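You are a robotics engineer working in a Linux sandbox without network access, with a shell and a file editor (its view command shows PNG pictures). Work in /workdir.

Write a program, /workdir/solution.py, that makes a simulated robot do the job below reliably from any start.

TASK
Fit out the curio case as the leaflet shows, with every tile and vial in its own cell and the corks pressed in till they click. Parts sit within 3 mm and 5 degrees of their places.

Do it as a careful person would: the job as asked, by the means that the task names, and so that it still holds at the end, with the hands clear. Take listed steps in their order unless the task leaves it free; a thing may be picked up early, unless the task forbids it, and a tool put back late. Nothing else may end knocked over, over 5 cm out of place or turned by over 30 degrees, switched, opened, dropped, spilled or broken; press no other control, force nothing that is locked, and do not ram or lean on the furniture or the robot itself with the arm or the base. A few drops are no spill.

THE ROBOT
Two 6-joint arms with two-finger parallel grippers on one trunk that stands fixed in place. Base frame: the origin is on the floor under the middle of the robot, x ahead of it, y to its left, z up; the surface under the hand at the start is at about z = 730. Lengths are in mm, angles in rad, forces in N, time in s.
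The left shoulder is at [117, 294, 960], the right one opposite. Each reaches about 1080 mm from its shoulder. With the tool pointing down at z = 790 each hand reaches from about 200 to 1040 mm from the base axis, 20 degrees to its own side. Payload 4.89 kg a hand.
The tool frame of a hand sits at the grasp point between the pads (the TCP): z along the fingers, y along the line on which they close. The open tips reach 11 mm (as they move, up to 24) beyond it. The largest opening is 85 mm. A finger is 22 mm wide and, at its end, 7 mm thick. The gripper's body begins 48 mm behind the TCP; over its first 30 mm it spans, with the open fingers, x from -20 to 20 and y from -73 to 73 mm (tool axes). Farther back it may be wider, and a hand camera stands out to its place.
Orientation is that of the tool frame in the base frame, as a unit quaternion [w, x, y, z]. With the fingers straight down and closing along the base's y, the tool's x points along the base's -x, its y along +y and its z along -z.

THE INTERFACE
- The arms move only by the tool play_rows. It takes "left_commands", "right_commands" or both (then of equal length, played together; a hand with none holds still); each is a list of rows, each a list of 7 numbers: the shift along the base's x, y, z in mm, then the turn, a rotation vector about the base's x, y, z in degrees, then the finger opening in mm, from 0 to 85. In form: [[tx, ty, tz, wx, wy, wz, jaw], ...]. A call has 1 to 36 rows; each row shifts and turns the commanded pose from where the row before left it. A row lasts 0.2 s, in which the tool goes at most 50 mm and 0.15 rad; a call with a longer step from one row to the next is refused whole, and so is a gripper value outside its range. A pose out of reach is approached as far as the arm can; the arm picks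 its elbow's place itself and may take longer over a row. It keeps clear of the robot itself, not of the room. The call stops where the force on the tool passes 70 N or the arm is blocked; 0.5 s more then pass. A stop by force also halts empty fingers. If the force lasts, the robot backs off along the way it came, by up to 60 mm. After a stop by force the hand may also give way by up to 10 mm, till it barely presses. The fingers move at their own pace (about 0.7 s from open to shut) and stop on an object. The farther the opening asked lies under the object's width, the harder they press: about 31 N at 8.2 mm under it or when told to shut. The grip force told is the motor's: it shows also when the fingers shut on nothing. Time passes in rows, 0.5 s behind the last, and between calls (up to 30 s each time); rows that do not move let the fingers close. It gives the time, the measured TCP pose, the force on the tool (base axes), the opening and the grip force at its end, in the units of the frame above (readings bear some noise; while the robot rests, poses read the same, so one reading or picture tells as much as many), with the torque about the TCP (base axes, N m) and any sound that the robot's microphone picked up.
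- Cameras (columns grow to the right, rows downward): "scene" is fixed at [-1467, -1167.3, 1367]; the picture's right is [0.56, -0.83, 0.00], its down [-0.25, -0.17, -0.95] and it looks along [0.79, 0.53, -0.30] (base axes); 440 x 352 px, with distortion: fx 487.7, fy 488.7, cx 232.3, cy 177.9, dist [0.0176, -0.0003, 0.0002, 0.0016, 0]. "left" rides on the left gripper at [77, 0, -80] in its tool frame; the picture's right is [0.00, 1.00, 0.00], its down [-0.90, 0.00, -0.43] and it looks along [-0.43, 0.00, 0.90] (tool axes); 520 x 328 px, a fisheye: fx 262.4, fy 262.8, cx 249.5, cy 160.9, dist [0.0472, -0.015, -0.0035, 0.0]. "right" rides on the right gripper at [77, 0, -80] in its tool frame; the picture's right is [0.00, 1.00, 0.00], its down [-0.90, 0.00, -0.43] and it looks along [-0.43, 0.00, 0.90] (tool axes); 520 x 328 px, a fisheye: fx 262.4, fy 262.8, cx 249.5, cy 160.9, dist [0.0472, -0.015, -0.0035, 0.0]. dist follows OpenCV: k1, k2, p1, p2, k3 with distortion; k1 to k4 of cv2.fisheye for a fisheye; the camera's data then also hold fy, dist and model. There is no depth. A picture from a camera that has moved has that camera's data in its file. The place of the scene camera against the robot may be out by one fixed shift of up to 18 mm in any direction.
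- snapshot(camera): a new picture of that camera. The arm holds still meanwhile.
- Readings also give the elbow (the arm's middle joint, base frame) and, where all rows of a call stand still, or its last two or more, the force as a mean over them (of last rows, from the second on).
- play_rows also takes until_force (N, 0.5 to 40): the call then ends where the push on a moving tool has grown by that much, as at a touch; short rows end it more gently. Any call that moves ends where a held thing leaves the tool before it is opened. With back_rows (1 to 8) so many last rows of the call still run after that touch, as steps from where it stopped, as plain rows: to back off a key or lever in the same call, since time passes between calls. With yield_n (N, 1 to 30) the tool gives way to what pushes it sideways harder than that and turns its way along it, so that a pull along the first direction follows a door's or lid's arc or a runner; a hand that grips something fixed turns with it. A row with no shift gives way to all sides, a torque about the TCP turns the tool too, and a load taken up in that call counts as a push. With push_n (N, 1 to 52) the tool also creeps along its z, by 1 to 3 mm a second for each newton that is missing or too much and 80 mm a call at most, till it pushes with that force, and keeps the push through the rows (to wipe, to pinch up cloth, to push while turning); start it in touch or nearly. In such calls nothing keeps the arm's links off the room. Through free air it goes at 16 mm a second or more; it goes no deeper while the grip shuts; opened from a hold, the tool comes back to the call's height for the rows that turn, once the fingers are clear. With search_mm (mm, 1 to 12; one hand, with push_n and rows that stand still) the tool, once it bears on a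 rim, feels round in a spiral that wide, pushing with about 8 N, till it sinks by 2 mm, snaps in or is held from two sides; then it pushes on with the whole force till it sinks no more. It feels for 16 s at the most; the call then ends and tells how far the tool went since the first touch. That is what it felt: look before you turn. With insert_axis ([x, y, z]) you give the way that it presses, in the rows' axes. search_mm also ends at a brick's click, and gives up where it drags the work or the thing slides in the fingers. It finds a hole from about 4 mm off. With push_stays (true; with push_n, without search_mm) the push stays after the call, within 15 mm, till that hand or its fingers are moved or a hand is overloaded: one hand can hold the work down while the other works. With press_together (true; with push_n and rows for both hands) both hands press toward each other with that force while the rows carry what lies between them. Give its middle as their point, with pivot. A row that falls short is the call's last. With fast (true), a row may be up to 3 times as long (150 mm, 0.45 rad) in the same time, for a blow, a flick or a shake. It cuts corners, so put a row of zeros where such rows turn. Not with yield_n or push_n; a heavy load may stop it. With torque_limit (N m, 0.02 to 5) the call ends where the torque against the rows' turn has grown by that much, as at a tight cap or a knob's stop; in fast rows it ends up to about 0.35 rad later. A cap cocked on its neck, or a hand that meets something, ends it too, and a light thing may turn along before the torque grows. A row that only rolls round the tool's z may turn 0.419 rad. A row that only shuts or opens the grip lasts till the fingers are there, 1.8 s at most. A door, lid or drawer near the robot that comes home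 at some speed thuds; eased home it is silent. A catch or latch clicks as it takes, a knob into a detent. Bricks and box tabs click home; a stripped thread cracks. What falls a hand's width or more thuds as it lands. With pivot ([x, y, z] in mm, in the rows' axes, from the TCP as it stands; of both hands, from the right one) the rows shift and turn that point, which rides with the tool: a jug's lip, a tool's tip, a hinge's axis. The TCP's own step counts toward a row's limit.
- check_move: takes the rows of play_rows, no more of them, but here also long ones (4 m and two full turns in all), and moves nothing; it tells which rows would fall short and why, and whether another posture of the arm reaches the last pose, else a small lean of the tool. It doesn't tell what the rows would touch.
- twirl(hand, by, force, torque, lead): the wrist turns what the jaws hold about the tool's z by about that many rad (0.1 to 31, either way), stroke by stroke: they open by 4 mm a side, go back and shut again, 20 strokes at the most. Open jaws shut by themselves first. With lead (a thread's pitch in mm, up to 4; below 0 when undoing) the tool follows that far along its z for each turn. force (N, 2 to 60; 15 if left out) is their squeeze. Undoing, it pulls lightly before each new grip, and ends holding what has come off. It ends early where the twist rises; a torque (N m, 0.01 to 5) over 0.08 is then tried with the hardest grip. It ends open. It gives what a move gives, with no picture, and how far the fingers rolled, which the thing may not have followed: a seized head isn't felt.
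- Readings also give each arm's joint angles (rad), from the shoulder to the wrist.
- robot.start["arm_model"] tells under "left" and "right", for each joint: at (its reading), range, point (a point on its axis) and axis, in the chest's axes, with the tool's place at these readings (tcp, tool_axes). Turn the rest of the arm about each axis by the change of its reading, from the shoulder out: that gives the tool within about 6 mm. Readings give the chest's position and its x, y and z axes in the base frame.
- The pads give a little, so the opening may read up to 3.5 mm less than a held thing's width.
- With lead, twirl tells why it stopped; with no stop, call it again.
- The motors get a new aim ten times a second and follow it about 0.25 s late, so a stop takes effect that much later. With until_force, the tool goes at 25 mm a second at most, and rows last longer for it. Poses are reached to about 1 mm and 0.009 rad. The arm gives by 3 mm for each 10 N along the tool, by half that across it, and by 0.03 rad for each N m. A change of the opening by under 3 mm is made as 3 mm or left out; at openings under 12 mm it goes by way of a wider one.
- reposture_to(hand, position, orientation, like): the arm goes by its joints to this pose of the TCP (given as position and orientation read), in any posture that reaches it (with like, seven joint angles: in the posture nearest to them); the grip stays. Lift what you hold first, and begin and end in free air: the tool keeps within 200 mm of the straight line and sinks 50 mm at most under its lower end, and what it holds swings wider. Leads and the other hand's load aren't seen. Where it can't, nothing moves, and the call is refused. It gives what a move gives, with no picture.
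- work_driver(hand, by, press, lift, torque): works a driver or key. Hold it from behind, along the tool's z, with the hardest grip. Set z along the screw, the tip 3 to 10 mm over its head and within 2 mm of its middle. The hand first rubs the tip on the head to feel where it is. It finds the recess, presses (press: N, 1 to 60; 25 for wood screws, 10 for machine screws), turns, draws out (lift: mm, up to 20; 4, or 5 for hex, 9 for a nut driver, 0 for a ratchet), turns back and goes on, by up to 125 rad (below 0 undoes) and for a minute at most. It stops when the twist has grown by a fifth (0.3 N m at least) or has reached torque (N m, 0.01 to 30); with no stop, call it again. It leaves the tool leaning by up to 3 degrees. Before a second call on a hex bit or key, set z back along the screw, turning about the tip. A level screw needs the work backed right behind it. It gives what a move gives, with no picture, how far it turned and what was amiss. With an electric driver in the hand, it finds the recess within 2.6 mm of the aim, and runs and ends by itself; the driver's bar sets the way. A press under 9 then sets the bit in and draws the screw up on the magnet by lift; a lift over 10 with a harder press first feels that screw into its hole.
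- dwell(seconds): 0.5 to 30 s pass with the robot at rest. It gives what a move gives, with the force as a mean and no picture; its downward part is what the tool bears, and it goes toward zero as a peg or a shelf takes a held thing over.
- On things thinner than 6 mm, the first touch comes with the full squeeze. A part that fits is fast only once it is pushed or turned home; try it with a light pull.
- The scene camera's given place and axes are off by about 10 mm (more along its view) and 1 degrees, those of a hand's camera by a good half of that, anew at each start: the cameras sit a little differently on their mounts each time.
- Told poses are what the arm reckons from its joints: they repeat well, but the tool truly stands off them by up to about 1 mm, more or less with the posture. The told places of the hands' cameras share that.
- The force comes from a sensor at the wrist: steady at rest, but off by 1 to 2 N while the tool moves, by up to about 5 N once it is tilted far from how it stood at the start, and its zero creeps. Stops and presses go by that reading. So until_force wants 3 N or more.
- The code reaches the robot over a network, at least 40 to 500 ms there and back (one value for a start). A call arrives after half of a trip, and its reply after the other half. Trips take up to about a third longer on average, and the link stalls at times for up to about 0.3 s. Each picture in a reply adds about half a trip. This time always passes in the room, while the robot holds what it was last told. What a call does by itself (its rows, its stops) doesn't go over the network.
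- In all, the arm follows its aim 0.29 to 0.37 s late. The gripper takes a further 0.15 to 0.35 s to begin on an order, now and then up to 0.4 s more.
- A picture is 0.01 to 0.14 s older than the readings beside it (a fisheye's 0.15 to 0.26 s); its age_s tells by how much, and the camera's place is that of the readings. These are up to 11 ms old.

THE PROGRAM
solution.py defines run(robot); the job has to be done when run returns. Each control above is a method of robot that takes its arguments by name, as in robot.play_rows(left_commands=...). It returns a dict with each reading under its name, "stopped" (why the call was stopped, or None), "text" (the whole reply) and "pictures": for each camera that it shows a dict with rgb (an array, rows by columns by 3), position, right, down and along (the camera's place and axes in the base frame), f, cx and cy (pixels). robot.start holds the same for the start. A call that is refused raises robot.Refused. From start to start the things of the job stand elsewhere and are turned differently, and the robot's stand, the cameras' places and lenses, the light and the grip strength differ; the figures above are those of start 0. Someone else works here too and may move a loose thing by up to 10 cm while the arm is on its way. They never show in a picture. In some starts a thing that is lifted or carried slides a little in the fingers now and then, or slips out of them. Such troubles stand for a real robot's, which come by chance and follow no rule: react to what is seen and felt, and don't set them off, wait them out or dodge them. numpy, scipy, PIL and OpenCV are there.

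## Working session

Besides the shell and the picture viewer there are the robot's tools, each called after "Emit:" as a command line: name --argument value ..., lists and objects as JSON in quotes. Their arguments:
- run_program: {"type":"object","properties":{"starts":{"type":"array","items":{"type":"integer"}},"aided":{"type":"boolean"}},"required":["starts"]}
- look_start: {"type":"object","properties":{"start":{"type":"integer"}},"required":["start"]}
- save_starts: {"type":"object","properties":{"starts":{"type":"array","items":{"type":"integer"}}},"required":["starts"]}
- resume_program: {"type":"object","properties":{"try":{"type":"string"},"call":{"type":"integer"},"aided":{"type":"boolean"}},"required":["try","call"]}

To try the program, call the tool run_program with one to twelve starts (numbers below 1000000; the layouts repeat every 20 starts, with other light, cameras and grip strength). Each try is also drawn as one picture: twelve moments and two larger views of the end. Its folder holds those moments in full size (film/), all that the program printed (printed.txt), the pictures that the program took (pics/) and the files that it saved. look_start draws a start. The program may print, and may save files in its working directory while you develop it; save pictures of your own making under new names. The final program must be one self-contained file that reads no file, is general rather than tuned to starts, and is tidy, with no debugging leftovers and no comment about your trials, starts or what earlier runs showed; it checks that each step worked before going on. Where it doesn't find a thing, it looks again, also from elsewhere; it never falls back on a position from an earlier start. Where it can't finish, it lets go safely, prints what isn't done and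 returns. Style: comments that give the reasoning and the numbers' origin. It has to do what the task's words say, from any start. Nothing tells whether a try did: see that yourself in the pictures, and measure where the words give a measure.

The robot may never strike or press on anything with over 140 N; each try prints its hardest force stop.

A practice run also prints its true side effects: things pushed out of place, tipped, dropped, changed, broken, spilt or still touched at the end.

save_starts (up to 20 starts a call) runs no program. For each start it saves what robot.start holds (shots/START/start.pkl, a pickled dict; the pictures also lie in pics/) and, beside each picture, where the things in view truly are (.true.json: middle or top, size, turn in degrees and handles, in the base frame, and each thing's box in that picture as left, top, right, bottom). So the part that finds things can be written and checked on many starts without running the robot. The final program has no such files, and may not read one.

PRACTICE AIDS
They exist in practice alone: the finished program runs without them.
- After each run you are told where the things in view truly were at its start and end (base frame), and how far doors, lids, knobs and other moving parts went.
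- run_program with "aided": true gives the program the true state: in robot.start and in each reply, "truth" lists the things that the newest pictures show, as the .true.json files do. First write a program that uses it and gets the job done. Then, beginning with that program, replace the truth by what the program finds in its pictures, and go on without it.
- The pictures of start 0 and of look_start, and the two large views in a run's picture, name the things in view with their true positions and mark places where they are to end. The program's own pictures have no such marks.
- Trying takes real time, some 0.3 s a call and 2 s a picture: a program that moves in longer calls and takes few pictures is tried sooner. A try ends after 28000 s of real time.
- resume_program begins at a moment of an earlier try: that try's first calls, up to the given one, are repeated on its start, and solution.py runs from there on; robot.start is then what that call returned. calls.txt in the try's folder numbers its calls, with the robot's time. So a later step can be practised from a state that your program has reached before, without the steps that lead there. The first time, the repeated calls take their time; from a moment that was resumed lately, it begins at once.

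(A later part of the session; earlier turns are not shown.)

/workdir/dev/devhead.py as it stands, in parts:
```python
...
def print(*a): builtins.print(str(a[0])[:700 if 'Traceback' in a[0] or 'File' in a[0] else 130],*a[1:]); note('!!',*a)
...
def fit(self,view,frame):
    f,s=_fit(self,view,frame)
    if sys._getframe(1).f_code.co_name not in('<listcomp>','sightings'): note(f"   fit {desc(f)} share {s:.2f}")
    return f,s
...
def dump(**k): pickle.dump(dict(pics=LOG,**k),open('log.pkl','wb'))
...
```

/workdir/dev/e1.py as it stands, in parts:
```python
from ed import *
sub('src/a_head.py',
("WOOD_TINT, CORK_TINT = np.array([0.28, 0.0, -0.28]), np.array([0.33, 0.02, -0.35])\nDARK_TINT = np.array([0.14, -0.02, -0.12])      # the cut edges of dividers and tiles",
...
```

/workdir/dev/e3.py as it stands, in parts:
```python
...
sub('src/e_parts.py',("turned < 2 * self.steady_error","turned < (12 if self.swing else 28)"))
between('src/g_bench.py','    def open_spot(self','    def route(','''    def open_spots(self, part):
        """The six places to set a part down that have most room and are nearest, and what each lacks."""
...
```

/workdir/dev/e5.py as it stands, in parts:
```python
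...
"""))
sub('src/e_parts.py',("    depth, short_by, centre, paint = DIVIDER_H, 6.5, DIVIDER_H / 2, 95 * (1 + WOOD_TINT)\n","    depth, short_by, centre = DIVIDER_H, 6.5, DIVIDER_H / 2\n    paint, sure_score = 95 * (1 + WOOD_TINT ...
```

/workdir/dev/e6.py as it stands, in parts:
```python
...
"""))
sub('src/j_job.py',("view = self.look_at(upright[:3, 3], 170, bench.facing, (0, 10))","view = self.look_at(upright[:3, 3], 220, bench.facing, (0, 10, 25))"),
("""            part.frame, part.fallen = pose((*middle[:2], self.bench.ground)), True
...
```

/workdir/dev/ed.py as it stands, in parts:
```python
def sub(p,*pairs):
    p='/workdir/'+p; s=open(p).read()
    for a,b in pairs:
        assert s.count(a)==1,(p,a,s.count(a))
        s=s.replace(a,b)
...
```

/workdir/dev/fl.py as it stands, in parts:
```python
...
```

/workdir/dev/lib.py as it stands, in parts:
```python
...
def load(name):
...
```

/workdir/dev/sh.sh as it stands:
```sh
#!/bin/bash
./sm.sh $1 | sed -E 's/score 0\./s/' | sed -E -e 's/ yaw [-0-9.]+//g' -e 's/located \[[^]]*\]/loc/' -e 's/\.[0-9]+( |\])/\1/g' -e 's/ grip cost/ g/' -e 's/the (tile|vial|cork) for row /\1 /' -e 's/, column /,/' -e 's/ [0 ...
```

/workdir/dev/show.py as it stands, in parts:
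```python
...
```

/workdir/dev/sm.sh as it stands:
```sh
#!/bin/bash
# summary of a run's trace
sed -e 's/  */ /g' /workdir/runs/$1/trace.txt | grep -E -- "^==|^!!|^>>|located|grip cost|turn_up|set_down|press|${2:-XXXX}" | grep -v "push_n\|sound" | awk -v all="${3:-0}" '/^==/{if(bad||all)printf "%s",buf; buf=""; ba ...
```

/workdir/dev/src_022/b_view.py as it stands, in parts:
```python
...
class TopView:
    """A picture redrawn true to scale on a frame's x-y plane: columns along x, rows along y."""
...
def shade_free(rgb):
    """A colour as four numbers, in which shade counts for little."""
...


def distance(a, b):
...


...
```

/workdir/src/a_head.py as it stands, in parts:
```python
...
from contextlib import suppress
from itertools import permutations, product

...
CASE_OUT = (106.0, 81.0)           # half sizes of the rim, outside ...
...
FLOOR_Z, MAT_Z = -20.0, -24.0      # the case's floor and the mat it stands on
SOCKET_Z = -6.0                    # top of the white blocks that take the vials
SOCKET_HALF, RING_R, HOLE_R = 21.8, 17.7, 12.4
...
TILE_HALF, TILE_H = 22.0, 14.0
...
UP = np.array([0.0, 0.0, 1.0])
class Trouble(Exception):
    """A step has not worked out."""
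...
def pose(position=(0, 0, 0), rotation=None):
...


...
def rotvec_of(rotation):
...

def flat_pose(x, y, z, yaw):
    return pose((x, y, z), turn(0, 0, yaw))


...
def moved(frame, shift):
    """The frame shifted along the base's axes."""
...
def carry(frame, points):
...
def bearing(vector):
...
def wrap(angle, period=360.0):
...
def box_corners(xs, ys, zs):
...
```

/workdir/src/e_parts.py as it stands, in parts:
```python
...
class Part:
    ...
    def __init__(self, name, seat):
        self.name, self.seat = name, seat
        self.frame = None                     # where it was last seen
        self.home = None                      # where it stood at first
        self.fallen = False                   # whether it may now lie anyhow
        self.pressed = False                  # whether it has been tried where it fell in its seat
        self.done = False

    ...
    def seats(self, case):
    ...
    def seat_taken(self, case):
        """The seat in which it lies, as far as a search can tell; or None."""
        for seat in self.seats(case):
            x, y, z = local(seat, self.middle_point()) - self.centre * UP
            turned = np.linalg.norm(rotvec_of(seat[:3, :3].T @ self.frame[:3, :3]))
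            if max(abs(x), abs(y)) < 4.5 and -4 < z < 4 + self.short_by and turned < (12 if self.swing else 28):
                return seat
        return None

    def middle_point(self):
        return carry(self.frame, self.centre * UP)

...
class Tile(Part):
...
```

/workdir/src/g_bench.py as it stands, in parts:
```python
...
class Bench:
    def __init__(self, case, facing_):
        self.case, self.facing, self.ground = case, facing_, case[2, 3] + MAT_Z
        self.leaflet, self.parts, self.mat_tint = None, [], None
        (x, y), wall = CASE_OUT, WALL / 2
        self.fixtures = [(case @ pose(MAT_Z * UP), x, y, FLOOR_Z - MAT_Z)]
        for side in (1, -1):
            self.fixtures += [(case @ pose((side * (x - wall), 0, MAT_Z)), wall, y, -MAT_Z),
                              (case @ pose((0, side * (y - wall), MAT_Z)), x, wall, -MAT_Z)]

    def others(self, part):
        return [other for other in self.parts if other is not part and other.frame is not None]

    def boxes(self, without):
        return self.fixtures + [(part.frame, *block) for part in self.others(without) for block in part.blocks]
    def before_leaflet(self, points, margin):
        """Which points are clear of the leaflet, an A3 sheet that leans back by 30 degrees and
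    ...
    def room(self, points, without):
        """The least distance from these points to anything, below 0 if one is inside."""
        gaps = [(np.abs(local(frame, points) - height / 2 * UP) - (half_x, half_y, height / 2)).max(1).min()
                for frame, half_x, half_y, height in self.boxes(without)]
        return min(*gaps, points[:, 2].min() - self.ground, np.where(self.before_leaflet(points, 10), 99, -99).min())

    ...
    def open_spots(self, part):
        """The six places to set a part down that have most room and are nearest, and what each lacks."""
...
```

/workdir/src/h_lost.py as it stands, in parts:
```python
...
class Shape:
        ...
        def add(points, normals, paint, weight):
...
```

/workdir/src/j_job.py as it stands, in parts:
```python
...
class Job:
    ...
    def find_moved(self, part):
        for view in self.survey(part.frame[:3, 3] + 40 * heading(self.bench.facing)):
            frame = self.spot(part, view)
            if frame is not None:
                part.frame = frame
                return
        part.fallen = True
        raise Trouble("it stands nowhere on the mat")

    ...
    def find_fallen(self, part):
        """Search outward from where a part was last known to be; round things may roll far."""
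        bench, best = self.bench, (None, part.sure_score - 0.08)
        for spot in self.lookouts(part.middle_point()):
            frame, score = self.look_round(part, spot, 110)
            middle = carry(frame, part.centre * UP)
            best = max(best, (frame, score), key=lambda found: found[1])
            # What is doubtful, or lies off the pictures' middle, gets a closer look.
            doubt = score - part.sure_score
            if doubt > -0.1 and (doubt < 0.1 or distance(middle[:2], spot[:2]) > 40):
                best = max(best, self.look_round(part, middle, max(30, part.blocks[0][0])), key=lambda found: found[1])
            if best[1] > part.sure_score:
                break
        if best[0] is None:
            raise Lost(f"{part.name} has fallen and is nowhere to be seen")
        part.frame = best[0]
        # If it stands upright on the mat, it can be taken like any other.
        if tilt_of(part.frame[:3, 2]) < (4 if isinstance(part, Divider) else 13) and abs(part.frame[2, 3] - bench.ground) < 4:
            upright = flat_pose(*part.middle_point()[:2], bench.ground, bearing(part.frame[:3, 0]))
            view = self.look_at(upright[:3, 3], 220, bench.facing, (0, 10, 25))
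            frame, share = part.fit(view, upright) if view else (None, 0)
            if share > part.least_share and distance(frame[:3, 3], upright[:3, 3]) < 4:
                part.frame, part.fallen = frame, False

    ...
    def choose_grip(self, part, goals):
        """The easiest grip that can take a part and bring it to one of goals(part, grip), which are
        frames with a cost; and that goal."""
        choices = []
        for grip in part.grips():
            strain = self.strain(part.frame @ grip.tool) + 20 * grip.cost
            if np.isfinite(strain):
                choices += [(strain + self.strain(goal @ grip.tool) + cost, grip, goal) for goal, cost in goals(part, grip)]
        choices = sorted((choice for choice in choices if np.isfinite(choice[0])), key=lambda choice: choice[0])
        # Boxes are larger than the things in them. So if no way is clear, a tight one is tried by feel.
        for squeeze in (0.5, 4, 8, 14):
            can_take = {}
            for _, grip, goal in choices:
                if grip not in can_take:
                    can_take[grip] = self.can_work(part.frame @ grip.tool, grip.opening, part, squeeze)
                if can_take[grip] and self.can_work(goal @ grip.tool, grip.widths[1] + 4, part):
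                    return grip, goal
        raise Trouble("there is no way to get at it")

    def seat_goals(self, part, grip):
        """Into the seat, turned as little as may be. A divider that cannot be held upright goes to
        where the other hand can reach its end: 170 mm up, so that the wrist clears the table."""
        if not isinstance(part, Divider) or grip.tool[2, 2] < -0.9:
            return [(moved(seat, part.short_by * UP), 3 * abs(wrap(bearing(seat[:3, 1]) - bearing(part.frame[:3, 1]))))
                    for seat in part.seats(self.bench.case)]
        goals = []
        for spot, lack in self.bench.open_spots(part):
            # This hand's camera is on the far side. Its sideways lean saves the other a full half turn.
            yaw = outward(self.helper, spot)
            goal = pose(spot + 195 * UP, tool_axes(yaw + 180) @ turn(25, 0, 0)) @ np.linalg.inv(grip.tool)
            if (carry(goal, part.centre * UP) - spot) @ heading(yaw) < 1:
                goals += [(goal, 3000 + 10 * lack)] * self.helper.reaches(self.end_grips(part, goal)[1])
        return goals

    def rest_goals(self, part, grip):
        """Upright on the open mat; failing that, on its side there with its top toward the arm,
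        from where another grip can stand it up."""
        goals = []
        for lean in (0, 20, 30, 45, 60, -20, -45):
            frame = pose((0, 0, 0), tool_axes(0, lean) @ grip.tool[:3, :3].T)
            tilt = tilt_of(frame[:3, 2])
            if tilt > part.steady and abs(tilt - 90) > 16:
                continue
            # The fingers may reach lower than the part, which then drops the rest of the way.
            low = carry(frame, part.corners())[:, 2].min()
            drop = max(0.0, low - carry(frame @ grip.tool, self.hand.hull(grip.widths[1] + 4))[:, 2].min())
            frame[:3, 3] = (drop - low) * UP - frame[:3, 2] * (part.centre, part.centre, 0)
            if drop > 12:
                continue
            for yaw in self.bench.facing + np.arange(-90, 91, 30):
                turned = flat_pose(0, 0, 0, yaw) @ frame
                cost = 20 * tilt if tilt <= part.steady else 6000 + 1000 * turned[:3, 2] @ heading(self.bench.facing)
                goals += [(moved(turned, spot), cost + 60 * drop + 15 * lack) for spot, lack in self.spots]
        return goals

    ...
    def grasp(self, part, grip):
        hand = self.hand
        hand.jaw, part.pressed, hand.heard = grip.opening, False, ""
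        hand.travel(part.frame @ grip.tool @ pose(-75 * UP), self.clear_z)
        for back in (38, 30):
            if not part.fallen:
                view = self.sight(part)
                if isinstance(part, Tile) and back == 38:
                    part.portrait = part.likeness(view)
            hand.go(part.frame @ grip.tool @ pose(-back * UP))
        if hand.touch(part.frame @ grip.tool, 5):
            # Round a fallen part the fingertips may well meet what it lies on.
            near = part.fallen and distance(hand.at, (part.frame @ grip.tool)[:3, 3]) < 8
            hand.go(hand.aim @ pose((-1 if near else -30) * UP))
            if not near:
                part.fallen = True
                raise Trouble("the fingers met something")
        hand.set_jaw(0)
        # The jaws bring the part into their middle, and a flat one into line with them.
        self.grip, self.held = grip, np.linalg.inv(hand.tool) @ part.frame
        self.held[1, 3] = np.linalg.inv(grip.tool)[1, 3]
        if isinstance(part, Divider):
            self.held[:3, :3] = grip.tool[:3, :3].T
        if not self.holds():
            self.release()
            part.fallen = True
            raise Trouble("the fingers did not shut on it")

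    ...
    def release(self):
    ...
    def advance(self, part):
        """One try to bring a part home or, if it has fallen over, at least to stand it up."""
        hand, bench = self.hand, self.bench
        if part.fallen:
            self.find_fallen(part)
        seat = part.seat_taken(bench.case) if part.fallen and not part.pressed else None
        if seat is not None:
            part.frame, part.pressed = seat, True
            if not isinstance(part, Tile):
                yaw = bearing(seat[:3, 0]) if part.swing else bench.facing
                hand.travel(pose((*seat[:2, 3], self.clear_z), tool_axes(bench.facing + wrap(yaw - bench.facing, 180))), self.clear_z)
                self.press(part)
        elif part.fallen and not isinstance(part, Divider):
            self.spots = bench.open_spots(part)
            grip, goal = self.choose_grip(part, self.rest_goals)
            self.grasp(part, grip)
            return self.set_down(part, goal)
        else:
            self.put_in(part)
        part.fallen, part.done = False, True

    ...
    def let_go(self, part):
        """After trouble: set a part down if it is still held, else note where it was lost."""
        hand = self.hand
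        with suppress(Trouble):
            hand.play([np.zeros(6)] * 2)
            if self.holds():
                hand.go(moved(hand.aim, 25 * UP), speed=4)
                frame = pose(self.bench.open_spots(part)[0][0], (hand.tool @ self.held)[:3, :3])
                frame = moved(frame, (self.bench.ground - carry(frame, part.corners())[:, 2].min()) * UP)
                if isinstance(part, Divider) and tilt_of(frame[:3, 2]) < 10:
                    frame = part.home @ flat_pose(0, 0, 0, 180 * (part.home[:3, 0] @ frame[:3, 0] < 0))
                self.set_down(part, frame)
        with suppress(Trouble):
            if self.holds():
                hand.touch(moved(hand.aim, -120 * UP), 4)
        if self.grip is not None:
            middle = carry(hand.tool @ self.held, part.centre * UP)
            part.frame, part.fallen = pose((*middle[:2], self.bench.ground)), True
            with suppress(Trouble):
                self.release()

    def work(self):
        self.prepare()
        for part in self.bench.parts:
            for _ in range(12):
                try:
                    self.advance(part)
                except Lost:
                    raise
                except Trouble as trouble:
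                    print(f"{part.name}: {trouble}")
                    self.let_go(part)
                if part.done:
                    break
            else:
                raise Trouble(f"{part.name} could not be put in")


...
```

```bash
cd /workdir/dev; python3 - <<'E'
from ed import *
sub('src/a_head.py',
("SOCKET_Z = -6.0 ", "CORNERS = (32.0, 8.0, 6.0)         # length, width and height of the strips that hold the case\nSOCKET_Z = -6.0 "))
sub('src/g_bench.py',
("""                              (case @ pose((0, side * (y - wall), MAT_Z)), x, wall, -MAT_Z)]
""","""                              (case @ pose((0, side * (y - wall), MAT_Z)), x, wall, -MAT_Z)]
        length, width, height = CORNERS
        for signs, halves in product(box_corners((1, -1), (1, -1), (1,)), ((length, width), (width, length))):
            middle = np.r_[np.add(CASE_OUT, width) - np.divide(halves, 2), MAT_Z]
            self.fixtures.append((case @ pose(signs * middle), *np.divide(halves, 2), height))
"""),
('''        """The least distance from these points to anything, below 0 if one is inside."""''',
 '''        """The least distance from these points to anything, below 0 if one is inside. Fingers may
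        graze the mat, since they come down by feel."""'''),
("""        return min(*gaps, points[:, 2].min() - self.ground, np.where(self.before_leaflet(points, 10), 99, -99).min())""",
"""        return min(*gaps, points[:, 2].min() - self.ground + 2) if self.before_leaflet(points, 10).all() else -np.inf"""))
sub('src/e_parts.py',
("""        self.pressed = False ""","""        self.failed = []                      # poses of the tool that have failed to take it
        self.pressed = False """),
("""    def middle_point(self):""","""    def seen_at(self, frame):
        \"\"\"Note a new frame. Of the spins that look alike, it most likely has the one it had.\"\"\"
        self.frame = min((frame @ flat_pose(0, 0, 0, spin) for spin in range(0, 360, self.period)),
                         key=lambda spun: angle_between(spun, self.frame))

    def middle_point(self):"""),
("""            turned = np.linalg.norm(rotvec_of(seat[:3, :3].T @ self.frame[:3, :3]))
""","""            turned = angle_between(seat, self.frame)
"""))
sub('src/a_head.py',
("def flat_pose(","""def angle_between(frame, other):
    return np.linalg.norm(rotvec_of(frame[:3, :3].T @ other[:3, :3]))


def flat_pose("""))
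sub('src/j_job.py',
("""                part.frame = frame
                return
        part.fallen = True""","""                return part.seen_at(frame)
        part.fallen = True"""),
("        part.frame = best[0]\n","        part.seen_at(best[0])\n"),
("""            strain = self.strain(part.frame @ grip.tool) + 20 * grip.cost
            if np.isfinite(strain):
""","""            tool = part.frame @ grip.tool
            strain = self.strain(tool) + 20 * grip.cost
            if np.isfinite(strain) and all(distance(tool[:3, 3], failed[:3, 3]) > 8 or angle_between(tool, failed) > 20
                                           for failed in part.failed):
"""),
("""        for squeeze in (0.5, 4, 8, 14):
            can_take = {}
            for _, grip, goal in choices:
                if grip not in can_take:
""","""        for play, squeeze in ((12, 0.5), (4, 0.5), (4, 4), (4, 8), (4, 14)):
            can_take = {}
            for _, grip, goal in choices:
                if grip not in can_take:
                    grip.opening = grip.widths[1] + play
"""),
("""        raise Trouble("there is no way to get at it")""","""        part.failed.clear()
        raise Trouble("there is no way to get at it")"""),
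("""            return [(moved(seat, part.short_by * UP), 3 * abs(wrap(bearing(seat[:3, 1]) - bearing(part.frame[:3, 1]))))
                    for seat in part.seats(self.bench.case)]
""","""            first = part.home if isinstance(part, Tile) else part.frame
            return [(moved(seat, part.short_by * UP), 3 * abs(wrap(bearing(seat[:3, 1]) - bearing(first[:3, 1]))))
                    for seat in part.seats(self.bench.case)]
"""),
("""                goals += [(moved(turned, spot), cost + 60 * drop + 15 * lack) for spot, lack in self.spots]
""","""                # Laid on its side where it lies already, it would be no better off.
                goals += [(moved(turned, spot), cost + 60 * drop + 15 * lack) for spot, lack in spots
                          if tilt <= part.steady or distance(spot, part.middle_point()) > 40]
"""),
("    def rest_goals(self, part, grip):","    def rest_goals(self, part, grip, spots):"),
("""            self.spots = bench.open_spots(part)
            grip, goal = self.choose_grip(part, self.rest_goals)
""","""            grip, goal = self.choose_grip(part, partial(self.rest_goals, spots=bench.open_spots(part)))
"""),
("""            if not near:
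                part.fallen = True
                raise Trouble("the fingers met something")
""","""            if not near:
                part.missed(grip)
                raise Trouble("the fingers met something")
"""),
("""            self.release()
            part.fallen = True
            raise Trouble("the fingers did not shut on it")""","""            self.release()
            part.missed(grip)
            raise Trouble("the fingers did not shut on it")"""),
("""            middle = carry(hand.tool @ self.held, part.centre * UP)
            part.frame, part.fallen = pose((*middle[:2], self.bench.ground)), True
""","""            frame = hand.tool @ self.held
            part.frame, part.fallen = moved(frame, (self.bench.ground - frame[2, 3]) * UP), True
"""),
("for _ in range(12):","for _ in range(16):"))
sub('src/e_parts.py',
("""    def middle_point(self):""","""    def missed(self, grip):
        \"\"\"After a grip that failed, it may have been knocked over; and the next must be another.\"\"\"
        self.fallen = True
        self.failed.append(self.frame @ grip.tool)

    def middle_point(self):"""))
sub('src/a_head.py',("from itertools import","from functools import partial\nfrom itertools import"))
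E
./mk.sh x0.py; cat ev.sh tr.sh
```

```text
#!/bin/bash
# ev.sh run pattern before after
sed -e 's/  */ /g' -e '/^!! Traceback/,$d' /workdir/runs/$1/trace.txt | grep -m${5:-1} -B${3:-6} -A${4:-4} -- "$2" | cut -c1-150
#!/bin/bash
# tr.sh run from-pattern [max lines]
sed -e 's/stopped in row [0-9]* (right hand): the force on the tool changed.*/HIT/' -e 's/  */ /g' -e '/^Traceback/,$d' /workdir/runs/$1/trace.txt | awk -v p="$2" 'index($0,p){f=1} f' | head -${3:-60} | cut -c1-170
```

Emit:
run_program --starts '[10,11,12,13,14,15]'

```text
start 10: the program ran to its end; ended at 1336 s after 589 calls; force stops 0; side effects: none; picture: runs/026_start10/film.png
truly, at the start (base frame, mm): short divider middle [554.0, -521.0, 751.0], turned -135.0 degrees; short divider middle [580.0, -547.0, 751.0], turned -135.0 degrees; short divider middle [606.0, -573.0, 751.0], turned -135.0 degrees; long divider middle [632.0, -599.0, 751.0], turned -135.0 degrees; long divider middle [659.0, -626.0, 751.0], turned -135.0 degrees; cream reel tile middle [940.0, -56.0, 762.0], turned -128.0 degrees; red die tile middle [948.0, -290.0, 758.0], turned -133.0 degrees; black cog tile middle [884.0, -113.0, 758.0], turned -138.0 degrees; blue knob tile middle [1001.0, -116.0, 762.0], turned -130.0 degrees; yellow marble tile middle [827.0, -169.0, 762.0], turned -135.0 degrees; purple thimble tile middle [944.0, -173.0, 760.0], turned -140.0 degrees; green acorn tile middle [1061.0, -176.0, 764.0], turned -132.0 degrees; orange compass tile middle [888.0, -229.0, 757.0], turned -137.0 degrees; teal bead tile middle [1004.0, -233.0, 761.0], turned -129.0 degrees; red pigment vial middle [523.0, -452.0, 767.0], turned -135.0 degrees; blue pigment vial middle [481.0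, -495.0, 767.0], turned -135.0 degrees
truly, at the end (base frame, mm): short divider middle [736.0, -403.0, 755.0], turned 135.0 degrees; short divider middle [771.0, -368.0, 755.0], turned 135.0 degrees; short divider middle [807.0, -332.0, 755.0], turned 135.0 degrees; long divider middle [789.0, -385.0, 755.0], turned -135.0 degrees; long divider middle [754.0, -350.0, 755.0], turned -135.0 degrees; cream reel tile middle [788.0, -420.0, 766.0], turned -135.0 degrees; red die tile middle [753.0, -456.0, 762.0], turned -135.0 degrees; black cog tile middle [824.0, -315.0, 762.0], turned -134.0 degrees; blue knob tile middle [790.0, -350.0, 766.0], turned -135.0 degrees; yellow marble tile middle [754.0, -385.0, 766.0], turned -135.0 degrees; purple thimble tile middle [790.0, -280.0, 764.0], turned -136.0 degrees; green acorn tile middle [754.0, -315.0, 768.0], turned -134.0 degrees; orange compass tile middle [719.0, -350.0, 761.0], turned -135.0 degrees; teal bead tile middle [683.0, -385.0, 765.0], turned -135.0 degrees; red pigment vial middle [860.0, -350.0, 771.0], turned -134.0 degrees; blue pigment vial middle [825.0, -385.0, 771.0], turned -135.0 degrees
the tile for row 1, column 3: it does not look to lie flat in its cell
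The case is fitted out.

start 11: the program ran to its end; ended at 1559 s after 632 calls; force stops 0; side effects: none; picture: runs/026_start11/film.png
truly, at the start (base frame, mm): short divider middle [554.0, -521.0, 751.0], turned -135.0 degrees; short divider middle [580.0, -547.0, 751.0], turned -135.0 degrees; short divider middle [606.0, -573.0, 751.0], turned -135.0 degrees; long divider middle [632.0, -599.0, 751.0], turned -135.0 degrees; long divider middle [659.0, -626.0, 751.0], turned -135.0 degrees; cream reel tile middle [940.0, -56.0, 762.0], turned -128.0 degrees; red die tile middle [948.0, -290.0, 758.0], turned -133.0 degrees; black cog tile middle [884.0, -113.0, 758.0], turned -138.0 degrees; blue knob tile middle [1001.0, -116.0, 762.0], turned -130.0 degrees; yellow marble tile middle [827.0, -169.0, 762.0], turned -135.0 degrees; purple thimble tile middle [944.0, -173.0, 760.0], turned -140.0 degrees; green acorn tile middle [1061.0, -176.0, 764.0], turned -132.0 degrees; orange compass tile middle [888.0, -229.0, 757.0], turned -137.0 degrees; teal bead tile middle [1004.0, -233.0, 761.0], turned -129.0 degrees; red pigment vial middle [523.0, -452.0, 767.0], turned -135.0 degrees; blue pigment vial middle [481.0, -495.0, 767.0], turned -135.0 degrees
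truly, at the end (base frame, mm): short divider middle [771.0, -367.0, 755.0], turned 135.0 degrees; short divider middle [806.0, -332.0, 755.0], turned 135.0 degrees; short divider middle [736.0, -402.0, 755.0], turned 135.0 degrees; long divider middle [788.0, -385.0, 755.0], turned -135.0 degrees; long divider middle [753.0, -350.0, 755.0], turned -135.0 degrees; cream reel tile middle [790.0, -419.0, 766.0], turned -135.0 degrees; red die tile middle [753.0, -455.0, 762.0], turned -135.0 degrees; black cog tile middle [824.0, -314.0, 762.0], turned -134.0 degrees; blue knob tile middle [789.0, -349.0, 766.0], turned -135.0 degrees; yellow marble tile middle [753.0, -385.0, 766.0], turned -135.0 degrees; purple thimble tile middle [790.0, -279.0, 764.0], turned -135.0 degrees; green acorn tile middle [755.0, -314.0, 768.0], turned -135.0 degrees; orange compass tile middle [718.0, -350.0, 761.0], turned -135.0 degrees; teal bead tile middle [684.0, -385.0, 765.0], turned -135.0 degrees; red pigment vial middle [859.0, -349.0, 771.0], turned -135.0 degrees; blue pigment vial middle [824.0, -384.0, 771.0], turned -136.0 degrees
a short divider: it slipped out of the fingers
a short divider: the fingers did not shut on it
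a short divider: the fingers met something
the tile for row 1, column 3: it was not where it had been seen
The case is fitted out.

start 12: the program ran to its end; ended at 1102 s after 483 calls; force stops 0; side effects: none; picture: runs/026_start12/film.png
truly, at the start (base frame, mm): short divider middle [554.0, -521.0, 751.0], turned -135.0 degrees; short divider middle [580.0, -547.0, 751.0], turned -135.0 degrees; short divider middle [606.0, -573.0, 751.0], turned -135.0 degrees; long divider middle [632.0, -599.0, 751.0], turned -135.0 degrees; long divider middle [659.0, -626.0, 751.0], turned -135.0 degrees; cream reel tile middle [940.0, -56.0, 762.0], turned -128.0 degrees; red die tile middle [948.0, -290.0, 758.0], turned -133.0 degrees; black cog tile middle [884.0, -113.0, 758.0], turned -138.0 degrees; blue knob tile middle [1001.0, -116.0, 762.0], turned -130.0 degrees; yellow marble tile middle [827.0, -169.0, 762.0], turned -135.0 degrees; purple thimble tile middle [944.0, -173.0, 760.0], turned -140.0 degrees; green acorn tile middle [1061.0, -176.0, 764.0], turned -132.0 degrees; orange compass tile middle [888.0, -229.0, 757.0], turned -137.0 degrees; teal bead tile middle [1004.0, -233.0, 761.0], turned -129.0 degrees; red pigment vial middle [523.0, -452.0, 767.0], turned -135.0 degrees; blue pigment vial middle [481.0, -495.0, 767.0], turned -135.0 degrees
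truly, at the end (base frame, mm): short divider middle [735.0, -403.0, 755.0], turned 135.0 degrees; short divider middle [806.0, -332.0, 755.0], turned 135.0 degrees; short divider middle [771.0, -367.0, 755.0], turned 135.0 degrees; long divider middle [789.0, -385.0, 755.0], turned -135.0 degrees; long divider middle [754.0, -350.0, 755.0], turned -135.0 degrees; cream reel tile middle [788.0, -422.0, 766.0], turned -135.0 degrees; red die tile middle [752.0, -456.0, 762.0], turned -135.0 degrees; black cog tile middle [823.0, -315.0, 762.0], turned -135.0 degrees; blue knob tile middle [790.0, -350.0, 766.0], turned -135.0 degrees; yellow marble tile middle [753.0, -385.0, 766.0], turned -135.0 degrees; purple thimble tile middle [789.0, -279.0, 764.0], turned -135.0 degrees; green acorn tile middle [754.0, -314.0, 768.0], turned -136.0 degrees; orange compass tile middle [717.0, -350.0, 761.0], turned -135.0 degrees; teal bead tile middle [682.0, -385.0, 765.0], turned -135.0 degrees; red pigment vial middle [860.0, -350.0, 771.0], turned -135.0 degrees; blue pigment vial middle [824.0, -385.0, 771.0], turned -135.0 degrees
The case is fitted out.

start 13: the program ran to its end; ended at 1127 s after 484 calls; force stops 0; side effects: none; picture: runs/026_start13/film.png
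truly, at the start (base frame, mm): short divider middle [554.0, -521.0, 751.0], turned -135.0 degrees; short divider middle [580.0, -547.0, 751.0], turned -135.0 degrees; short divider middle [606.0, -573.0, 751.0], turned -135.0 degrees; long divider middle [632.0, -599.0, 751.0], turned -135.0 degrees; long divider middle [659.0, -626.0, 751.0], turned -135.0 degrees; cream reel tile middle [940.0, -56.0, 762.0], turned -128.0 degrees; red die tile middle [948.0, -290.0, 758.0], turned -133.0 degrees; black cog tile middle [884.0, -113.0, 758.0], turned -138.0 degrees; blue knob tile middle [1001.0, -116.0, 762.0], turned -130.0 degrees; yellow marble tile middle [827.0, -169.0, 762.0], turned -135.0 degrees; purple thimble tile middle [944.0, -173.0, 760.0], turned -140.0 degrees; green acorn tile middle [1061.0, -176.0, 764.0], turned -132.0 degrees; orange compass tile middle [888.0, -229.0, 757.0], turned -137.0 degrees; teal bead tile middle [1004.0, -233.0, 761.0], turned -129.0 degrees; red pigment vial middle [523.0, -452.0, 767.0], turned -135.0 degrees; blue pigment vial middle [481.0, -495.0, 767.0], turned -135.0 degrees
truly, at the end (base frame, mm): short divider middle [736.0, -402.0, 755.0], turned 135.0 degrees; short divider middle [806.0, -331.0, 755.0], turned 135.0 degrees; short divider middle [771.0, -367.0, 755.0], turned 135.0 degrees; long divider middle [789.0, -385.0, 755.0], turned -135.0 degrees; long divider middle [753.0, -349.0, 755.0], turned -135.0 degrees; cream reel tile middle [789.0, -421.0, 766.0], turned -135.0 degrees; red die tile middle [753.0, -455.0, 762.0], turned -135.0 degrees; black cog tile middle [824.0, -314.0, 762.0], turned -135.0 degrees; blue knob tile middle [789.0, -349.0, 766.0], turned -136.0 degrees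; yellow marble tile middle [753.0, -385.0, 766.0], turned -134.0 degrees; purple thimble tile middle [788.0, -279.0, 764.0], turned -135.0 degrees; green acorn tile middle [754.0, -314.0, 768.0], turned -135.0 degrees; orange compass tile middle [718.0, -349.0, 761.0], turned -135.0 degrees; teal bead tile middle [683.0, -384.0, 765.0], turned -135.0 degrees; red pigment vial middle [860.0, -349.0, 771.0], turned -135.0 degrees; blue pigment vial middle [824.0, -384.0, 771.0], turned -135.0 degrees
The case is fitted out.

start 14: the program ran to its end; ended at 1296 s after 484 calls; force stops 0; side effects: none; picture: runs/026_start14/film.png
truly, at the start (base frame, mm): short divider middle [554.0, -521.0, 751.0], turned -135.0 degrees; short divider middle [580.0, -547.0, 751.0], turned -135.0 degrees; short divider middle [606.0, -573.0, 751.0], turned -135.0 degrees; long divider middle [632.0, -599.0, 751.0], turned -135.0 degrees; long divider middle [659.0, -626.0, 751.0], turned -135.0 degrees; cream reel tile middle [940.0, -56.0, 762.0], turned -128.0 degrees; red die tile middle [948.0, -290.0, 758.0], turned -133.0 degrees; black cog tile middle [884.0, -113.0, 758.0], turned -138.0 degrees; blue knob tile middle [1001.0, -116.0, 762.0], turned -130.0 degrees; yellow marble tile middle [827.0, -169.0, 762.0], turned -135.0 degrees; purple thimble tile middle [944.0, -173.0, 760.0], turned -140.0 degrees; green acorn tile middle [1061.0, -176.0, 764.0], turned -132.0 degrees; orange compass tile middle [888.0, -229.0, 757.0], turned -137.0 degrees; teal bead tile middle [1004.0, -233.0, 761.0], turned -129.0 degrees; red pigment vial middle [523.0, -452.0, 767.0], turned -135.0 degrees; blue pigment vial middle [481.0, -495.0, 767.0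], turned -135.0 degrees
truly, at the end (base frame, mm): short divider middle [736.0, -403.0, 755.0], turned 135.0 degrees; short divider middle [806.0, -332.0, 755.0], turned 135.0 degrees; short divider middle [771.0, -367.0, 755.0], turned 135.0 degrees; long divider middle [789.0, -385.0, 755.0], turned -135.0 degrees; long divider middle [754.0, -350.0, 755.0], turned -135.0 degrees; cream reel tile middle [790.0, -421.0, 766.0], turned -135.0 degrees; red die tile middle [753.0, -456.0, 762.0], turned -135.0 degrees; black cog tile middle [823.0, -315.0, 762.0], turned -135.0 degrees; blue knob tile middle [789.0, -350.0, 766.0], turned -136.0 degrees; yellow marble tile middle [753.0, -386.0, 766.0], turned -135.0 degrees; purple thimble tile middle [789.0, -279.0, 764.0], turned -134.0 degrees; green acorn tile middle [754.0, -315.0, 768.0], turned -135.0 degrees; orange compass tile middle [718.0, -350.0, 761.0], turned -135.0 degrees; teal bead tile middle [684.0, -385.0, 765.0], turned -135.0 degrees; red pigment vial middle [860.0, -349.0, 771.0], turned -135.0 degrees; blue pigment vial middle [825.0, -385.0, 771.0], turned -135.0 degrees
The case is fitted out.

start 15: the program ran to its end; ended at 1179 s after 483 calls; force stops 0; side effects: none; picture: runs/026_start15/film.png
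truly, at the start (base frame, mm): short divider middle [554.0, -521.0, 751.0], turned -135.0 degrees; short divider middle [580.0, -547.0, 751.0], turned -135.0 degrees; short divider middle [606.0, -573.0, 751.0], turned -135.0 degrees; long divider middle [632.0, -599.0, 751.0], turned -135.0 degrees; long divider middle [659.0, -626.0, 751.0], turned -135.0 degrees; cream reel tile middle [940.0, -56.0, 762.0], turned -128.0 degrees; red die tile middle [948.0, -290.0, 758.0], turned -133.0 degrees; black cog tile middle [884.0, -113.0, 758.0], turned -138.0 degrees; blue knob tile middle [1001.0, -116.0, 762.0], turned -130.0 degrees; yellow marble tile middle [827.0, -169.0, 762.0], turned -135.0 degrees; purple thimble tile middle [944.0, -173.0, 760.0], turned -140.0 degrees; green acorn tile middle [1061.0, -176.0, 764.0], turned -132.0 degrees; orange compass tile middle [888.0, -229.0, 757.0], turned -137.0 degrees; teal bead tile middle [1004.0, -233.0, 761.0], turned -129.0 degrees; red pigment vial middle [523.0, -452.0, 767.0], turned -135.0 degrees; blue pigment vial middle [481.0, -495.0, 767.0], turned -135.0 degrees
truly, at the end (base frame, mm): short divider middle [736.0, -402.0, 755.0], turned 135.0 degrees; short divider middle [806.0, -331.0, 755.0], turned 135.0 degrees; short divider middle [771.0, -367.0, 755.0], turned 135.0 degrees; long divider middle [753.0, -349.0, 755.0], turned -135.0 degrees; long divider middle [789.0, -385.0, 755.0], turned -135.0 degrees; cream reel tile middle [789.0, -420.0, 766.0], turned -135.0 degrees; red die tile middle [754.0, -455.0, 762.0], turned -136.0 degrees; black cog tile middle [824.0, -314.0, 762.0], turned -136.0 degrees; blue knob tile middle [790.0, -349.0, 766.0], turned -135.0 degrees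; yellow marble tile middle [754.0, -384.0, 766.0], turned -135.0 degrees; purple thimble tile middle [789.0, -278.0, 764.0], turned -135.0 degrees; green acorn tile middle [754.0, -314.0, 768.0], turned -135.0 degrees; orange compass tile middle [719.0, -349.0, 761.0], turned -135.0 degrees; teal bead tile middle [682.0, -384.0, 765.0], turned -135.0 degrees; red pigment vial middle [860.0, -349.0, 771.0], turned -135.0 degrees; blue pigment vial middle [825.0, -384.0, 771.0], turned -138.0 degrees
The case is fitted out.
```

```bash
cd /workdir/dev; ./sh.sh 026_start10 | cut -c1-520; ./sh.sh 026_start11 | cut -c1-520; ./ev.sh 026_start10 "does not look" 16 3;  ./ev.sh 026_start11 "slipped out" 8 3
```

```text
== tile 1,3| g 0 w(12.0, 33.0) lean 20>20 cam -126>-135 goal [259 855 745] tilt 0|!! tile 1,3: it does not look to lie flat in its cell
== tile 1,3| loc tilt 32 mid [256 856 764] s47| loc tilt 30 mid [256 856 764] s47| g 0 w(12.0, 33.0) lean 32>0 cam -133>-15 goal [ 37 905 741] tilt 0
== tile 1,3| loc tilt 2 mid [ 30 891 752] s78| g 0 w(12.0, 33.0) lean 0>0 cam 72>-45 goal [259 855 745] tilt 0
== cork 1,1| g 0 w(13.5, 19.5) lean 0>0 cam 15>15 goal [359 855 789] tilt 0|!! The case is fitted out.|
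== a short divider| g 0 w(1.5, 6.0) lean 0>0 cam 46>-44 goal [236 806 751] tilt 0|!! a short divider: it slipped out of the fingers
== a short divider| loc tilt 38 mid [ 22 767 755] s64| loc tilt 33 mid [ 24 829 755] s60| g 0 w(1.5, 6.0) lean 38>0 cam 46>-44 goal [236 806 751] tilt 0|!! a short divider: the fingers did not shut on it
== a short divider| loc tilt 40 mid [ 24 829 754] s60| loc tilt 47 mid [ 23 804 755] s61| g 50 w(16.5, 22.0) lean 43>25 cam 46>124 goal [156 819 920] tilt 115|!! a short divider: the fingers met something
== a short divider| loc tilt 23 mid [ 23 831 753] s64| g 0 w(1.5, 6.0) lean 24>0 cam 46>-44 goal [236 806 751] tilt 0
== tile 1,3| g 0 w(12.0, 33.0) lean 20>20 cam -126>-134 goal [261 855 745] tilt 0|!! tile 1,3: it was not where it had been seen
== cork 1,1| g 0 w(13.5, 19.5) lean 0>0 cam 16>16 goal [361 854 789] tilt 0|!! The case is fitted out.|
 460.0 r seat_tile uvz[209.59 855.74 791.7 ] gap 20.0 F[-0.4 0.3 0.5] until=4 HIT 
 462.5 r release uvz[209.59 855.74 791.7 ] gap 28.1 F[-0.2 -0. -0.3] 
 look 32 put_in
== the tile for row 1, column 3
 grip cost 0 w(12.0, 33.0) lean 20>20 cam -126>-135 goal [259.27 855.59 745.27] yaw -45.13 tilt 0.00 0.1s
 look 33 sight
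 fit [624.37 706.12 741.27] yaw -37.60 tilt 0.00 share 0.85
 look 34 sight
 fit [624.74 705.59 741.27] yaw -37.82 tilt 0.00 share 0.67
 484.9 r grasp uvz[620.06 705.62 786.8 ] gap 44.8 F[-1.3 1.6 0. ] until=5 
 487.4 r grasp uvz[619.92 705.76 787.3 ] gap 23.7 F[-1. 1.8 0.4] 
 look 35 insert
 504.2 r seat_tile uvz[254.06 855.67 833. ] gap 23.7 F[-1. 1.7 -0.4] 
 508.1 r seat_tile uvz[254.35 856.52 791. ] gap 23.7 F[-0.6 1.5 1.1] until=4 HIT 
 510.6 r release uvz[254.2 855.53 791.2 ] gap 31.8 F[-0.9 1.7 0.1] 
 look 36 put_in
!! the tile for row 1, column 3: it does not look to lie flat in its cell
 515.1 r let_go uvz[228.47 855.1 861. ] gap 31.8 F[-1. 1.5 -0.4] 
== the tile for row 1, column 3
 look 37 look_round
== a short divider
 grip cost 0 w(1.5, 6.0) lean 0>0 cam 46>-44 goal [236.08 806.11 751.77] yaw 135.51 tilt 0.00 0.0s
 look 20 sight
 fit [ 23.74 834.94 741.27] yaw -134.49 tilt 0.00 share 0.90
 look 21 sight
 fit [ 23.69 834.98 741.27] yaw -134.39 tilt 0.00 share 0.86
 247.9 r grasp uvz[ 23.26 835.31 774.7 ] gap 18.0 F[-0.6 0.3 0.4] until=5 
 250.8 r grasp uvz[ 23.26 835.02 774.9 ] gap 4.0 F[ 0. -1.4 0.7] 
!! a short divider: it slipped out of the fingers
 253.8 r let_go uvz[ 23.12 834.88 832.9 ] gap 0.0 F[ 0.2 0.2 -0.1] 
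 256.6 r release uvz[ 23.12 834.88 832.9 ] gap 8.0 F[ 0.2 0.2 -0.1] 
== a short divider
```

```bash
cd /workdir/dev; python3 show.py 026_start10 33,34,35,36,37,39 3 1.0; grep -h "seat_tile.*until" ../runs/026_start1[1-5]/trace.txt | grep "uvz.25[2-6].* 85[0-9]\." | sed 's/  */ /g' | cut -c1-100
```

```text
 927.7 r seat_tile uvz[256.61 855.67 790.9 ] gap 23.6 F[-0. 2. 1.] until=4 HIT 
 513.5 r seat_tile uvz[253.78 854.96 789.8 ] gap 23.5 F[-0.2 2.2 0.8] until=4 HIT 
 523.1 r seat_tile uvz[255.19 855.39 790.7 ] gap 23.6 F[0.5 0.2 1. ] until=4 HIT 
 596.4 r seat_tile uvz[255.05 855.53 790.3 ] gap 23.5 F[ 0.8 1.8 -0.7] until=4 HIT 
 543.3 r seat_tile uvz[255.97 855.6 790.9 ] gap 23.6 F[0.1 0.4 1.7] until=4 HIT 
```

View /workdir/pics/v.png

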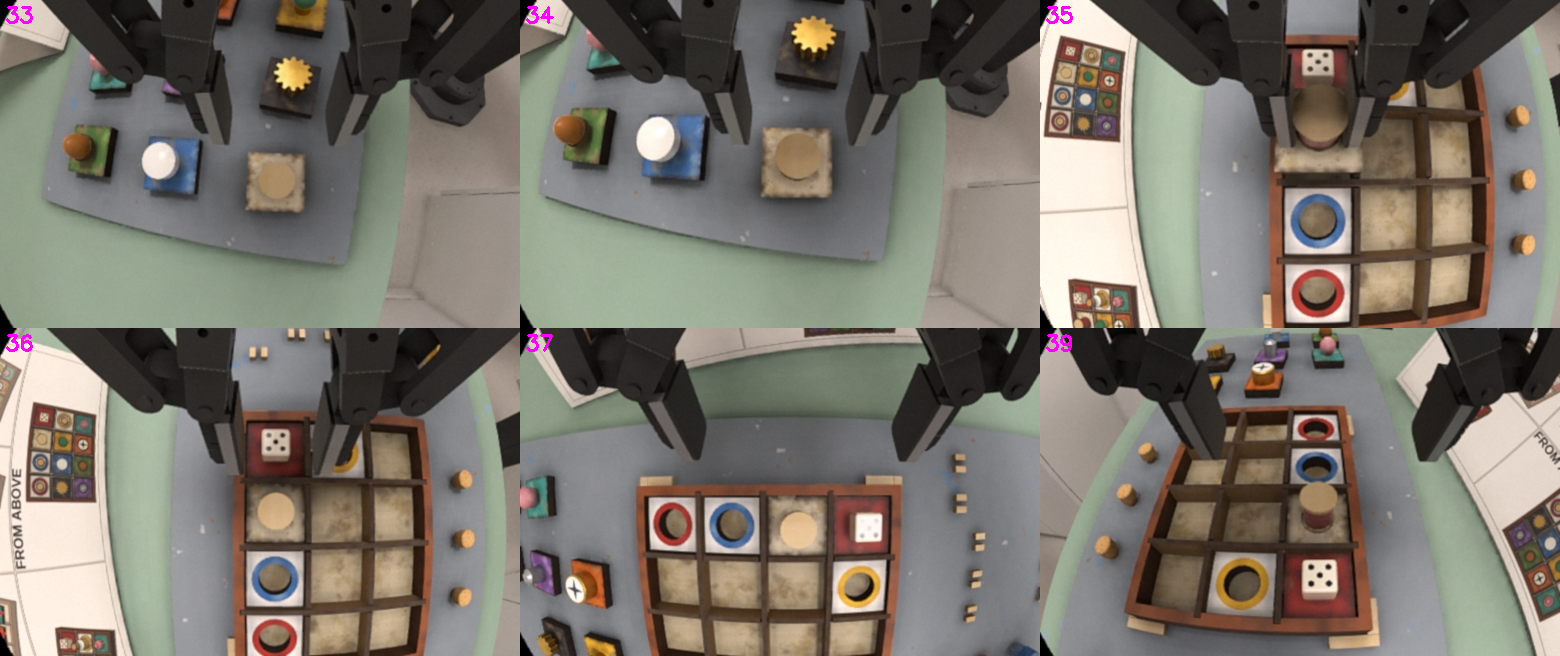

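```bash
cd /workdir/dev; cat > t23.py <<'E'
from lib import *
import os
def pairs(run):
    d=load(run); P=d['pics']; out=[]
    for i,p in enumerate(P):
        if p['tag']=='put_in' and p.get('kind')=='Tile':
            j=i-1
            while P[j]['tag']!='sight': j-=1
            j-=1
            if P[j]['tag']!='sight' or P[j]['idx']!=p['idx']: continue
            t=Tile('',None); F,_=t.fit(d['views'][j],P[j]['frame'])
            out.append((run,i,p['idx'],d['views'][j],F,d['views'][i],p['frame']))
    return out
data=[]
for r in sorted(os.listdir('/workdir/runs')):
    if r[:3]>='019' and os.path.exists(f'/workdir/runs/{r}/log.pkl'):
        try: data+=pairs(r)
        except Exception as e: print(r,repr(e)[:60])
out=[]
for run,i,idx,v0,F0,v1,F1 in data:
    out.append((run,i,idx,TopView(v0,F0@pose(TILE_H*UP),34,34).rgb,TopView(v1,F1@pose(TILE_H*UP),34,34).rgb))
pickle.dump(out,open('/tmp/portraits.pkl','wb')); print(len(out))
E
python3 t23.py; cat > t24.py <<'E'
from lib import *
D=pickle.load(open('/tmp/portraits.pkl','rb'))
def f0(rgb): return np.float32(shade_free(cv2.GaussianBlur(rgb,(0,0),1.0)))
def f1(rgb,s=1.2):
    im=np.float32(shade_free(cv2.GaussianBlur(rgb,(0,0),s)))
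    return np.float32(np.sqrt(np.sqrt((np.square(np.gradient(im,axis=(0,1)))).sum((0,3)))))
def f2(rgb): return cv2.GaussianBlur(f1(rgb),(0,0),1.5)
for name,f in (('old',f0),('edge',f1),('edge2',f2)):
  for h in (18,):
    res={}
    for run,i,idx,a,b in D:
        A=f(a)[34-h:35+h,34-h:35+h]; B=f(b)[34-h-10:45+h,34-h-10:45+h]
        m=cv2.matchTemplate(B,A,cv2.TM_CCOEFF_NORMED); off=np.abs(np.subtract(np.unravel_index(m.argmax(),m.shape),10)).max()
        res.setdefault(idx,[]).append((m[6:15,6:15].max(),off,run[:3]+run[9:],i))
    print(name,h)
    for k,v in sorted(res.items()): v.sort(); print(' ',k,len(v),[f'{x[0]:.2f}/{x[1]}' for x in v[:4]],f'med {v[len(v)//2][0]:.2f}','maxoff',max(x[1] for x in v),v[0][2:])
E
python3 t24.py
```

```text
89
old 18
  5 12 ['0.98/1', '0.98/1', '0.98/2', '0.98/1'] med 0.98 maxoff 2 ('02614', 32)
  6 11 ['0.38/2', '0.49/1', '0.49/2', '0.55/2'] med 0.66 maxoff 2 ('02610', 36)
  7 10 ['0.99/0', '0.99/0', '0.99/1', '0.99/1'] med 0.99 maxoff 2 ('02612', 40)
  8 10 ['0.97/1', '0.98/1', '0.98/2', '0.98/1'] med 0.98 maxoff 2 ('02615', 44)
  9 10 ['0.98/1', '0.99/0', '0.99/1', '0.99/1'] med 0.99 maxoff 2 ('02615', 48)
  10 9 ['0.97/1', '0.97/1', '0.97/1', '0.98/1'] med 0.98 maxoff 1 ('0259', 106)
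  11 9 ['0.98/1', '0.98/1', '0.98/1', '0.99/1'] med 0.99 maxoff 1 ('02615', 56)
  12 9 ['0.98/2', '0.98/1', '0.98/1', '0.98/1'] med 0.98 maxoff 2 ('0259', 127)
  13 9 ['0.78/1', '0.83/1', '0.83/1', '0.84/0'] med 0.87 maxoff 1 ('02611', 92)
edge 18
  5 12 ['0.92/1', '0.92/2', '0.93/1', '0.94/1'] med 0.96 maxoff 2 ('0259', 50)
  6 11 ['0.89/1', '0.89/2', '0.89/1', '0.89/0'] med 0.90 maxoff 2 ('02615', 36)
  7 10 ['0.96/0', '0.96/2', '0.96/0', '0.96/2'] med 0.97 maxoff 2 ('02614', 40)
  8 10 ['0.97/1', '0.97/1', '0.97/1', '0.97/1'] med 0.97 maxoff 2 ('02614', 44)
  9 10 ['0.97/1', '0.98/1', '0.98/1', '0.98/1'] med 0.98 maxoff 2 ('0253', 64)
  10 9 ['0.96/1', '0.96/1', '0.96/1', '0.97/1'] med 0.97 maxoff 1 ('02613', 52)
  11 9 ['0.94/1', '0.95/1', '0.95/1', '0.96/1'] med 0.96 maxoff 1 ('02612', 56)
  12 9 ['0.95/1', '0.95/2', '0.95/1', '0.96/2'] med 0.96 maxoff 2 ('02615', 60)
  13 9 ['0.70/1', '0.73/1', '0.79/0', '0.80/1'] med 0.86 maxoff 1 ('02611', 92)
edge2 18
  5 12 ['0.95/1', '0.95/1', '0.95/2', '0.95/1'] med 0.96 maxoff 2 ('0259', 50)
  6 11 ['0.93/1', '0.93/2', '0.93/0', '0.94/1'] med 0.94 maxoff 2 ('02615', 36)
  7 10 ['0.97/2', '0.97/0', '0.97/1', '0.97/0'] med 0.98 maxoff 2 ('0251', 108)
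  8 10 ['0.98/1', '0.98/1', '0.98/1', '0.98/1'] med 0.98 maxoff 2 ('0259', 98)
  9 10 ['0.98/1', '0.99/1', '0.99/1', '0.99/1'] med 0.99 maxoff 2 ('0253', 64)
  10 9 ['0.96/1', '0.97/1', '0.97/1', '0.97/1'] med 0.98 maxoff 1 ('02613', 52)
  11 9 ['0.95/1', '0.96/1', '0.96/1', '0.96/0'] med 0.97 maxoff 1 ('02613', 56)
  12 9 ['0.97/1', '0.97/2', '0.97/1', '0.97/1'] med 0.97 maxoff 2 ('02615', 60)
  13 9 ['0.69/1', '0.70/1', '0.79/0', '0.80/1'] med 0.87 maxoff 1 ('02611', 92)
```

```bash
cd /workdir/dev; grep -n "look_round\|located" ../runs/026_start11/trace.txt | sed 's/  */ /g' | awk '/located/{print prev, $0} {if(!f||/located/){}; if($0~/look_round/ && !run){prev=$3; run=1}; if($0~/located/)run=0}' | cut -c1-130; OMP_NUM_THREADS=1 python3 t12.py 026_start11:22 026_start11:27 026_start11:32 026_start11:37 026_start11:42
```

```text
22 75: located [ 22.37 773.77 747.82] yaw -134.44 tilt 38.19 mid [ 22.33 767.59 755.68] score 0.64
27 81: located [ 24.19 824.03 746.94] yaw 45.74 tilt 33.83 mid [ 24.25 829.59 755.24] score 0.60
32 94: located [ 24.19 823.01 746.99] yaw 45.71 tilt 40.71 mid [ 24.24 829.53 754.57] score 0.60
37 100: located [ 23.87 812.34 748.45] yaw -134.44 tilt 47.37 mid [ 23.89 804.98 755.23] score 0.61
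42 111: located [ 23.43 827.44 744.26] yaw 45.59 tilt 23.58 mid [ 23.16 831.43 753.43] score 0.64
1:22 D sc 0.63 z 8 tilt 47 6.2s
1:27 D sc 0.60 z 5 tilt 32 5.9s
1:32 D sc 0.60 z 5 tilt 38 5.6s
1:37 D sc 0.63 z 9 tilt 44 6.0s
1:42 D sc 0.64 z 4 tilt 24 5.6s
```

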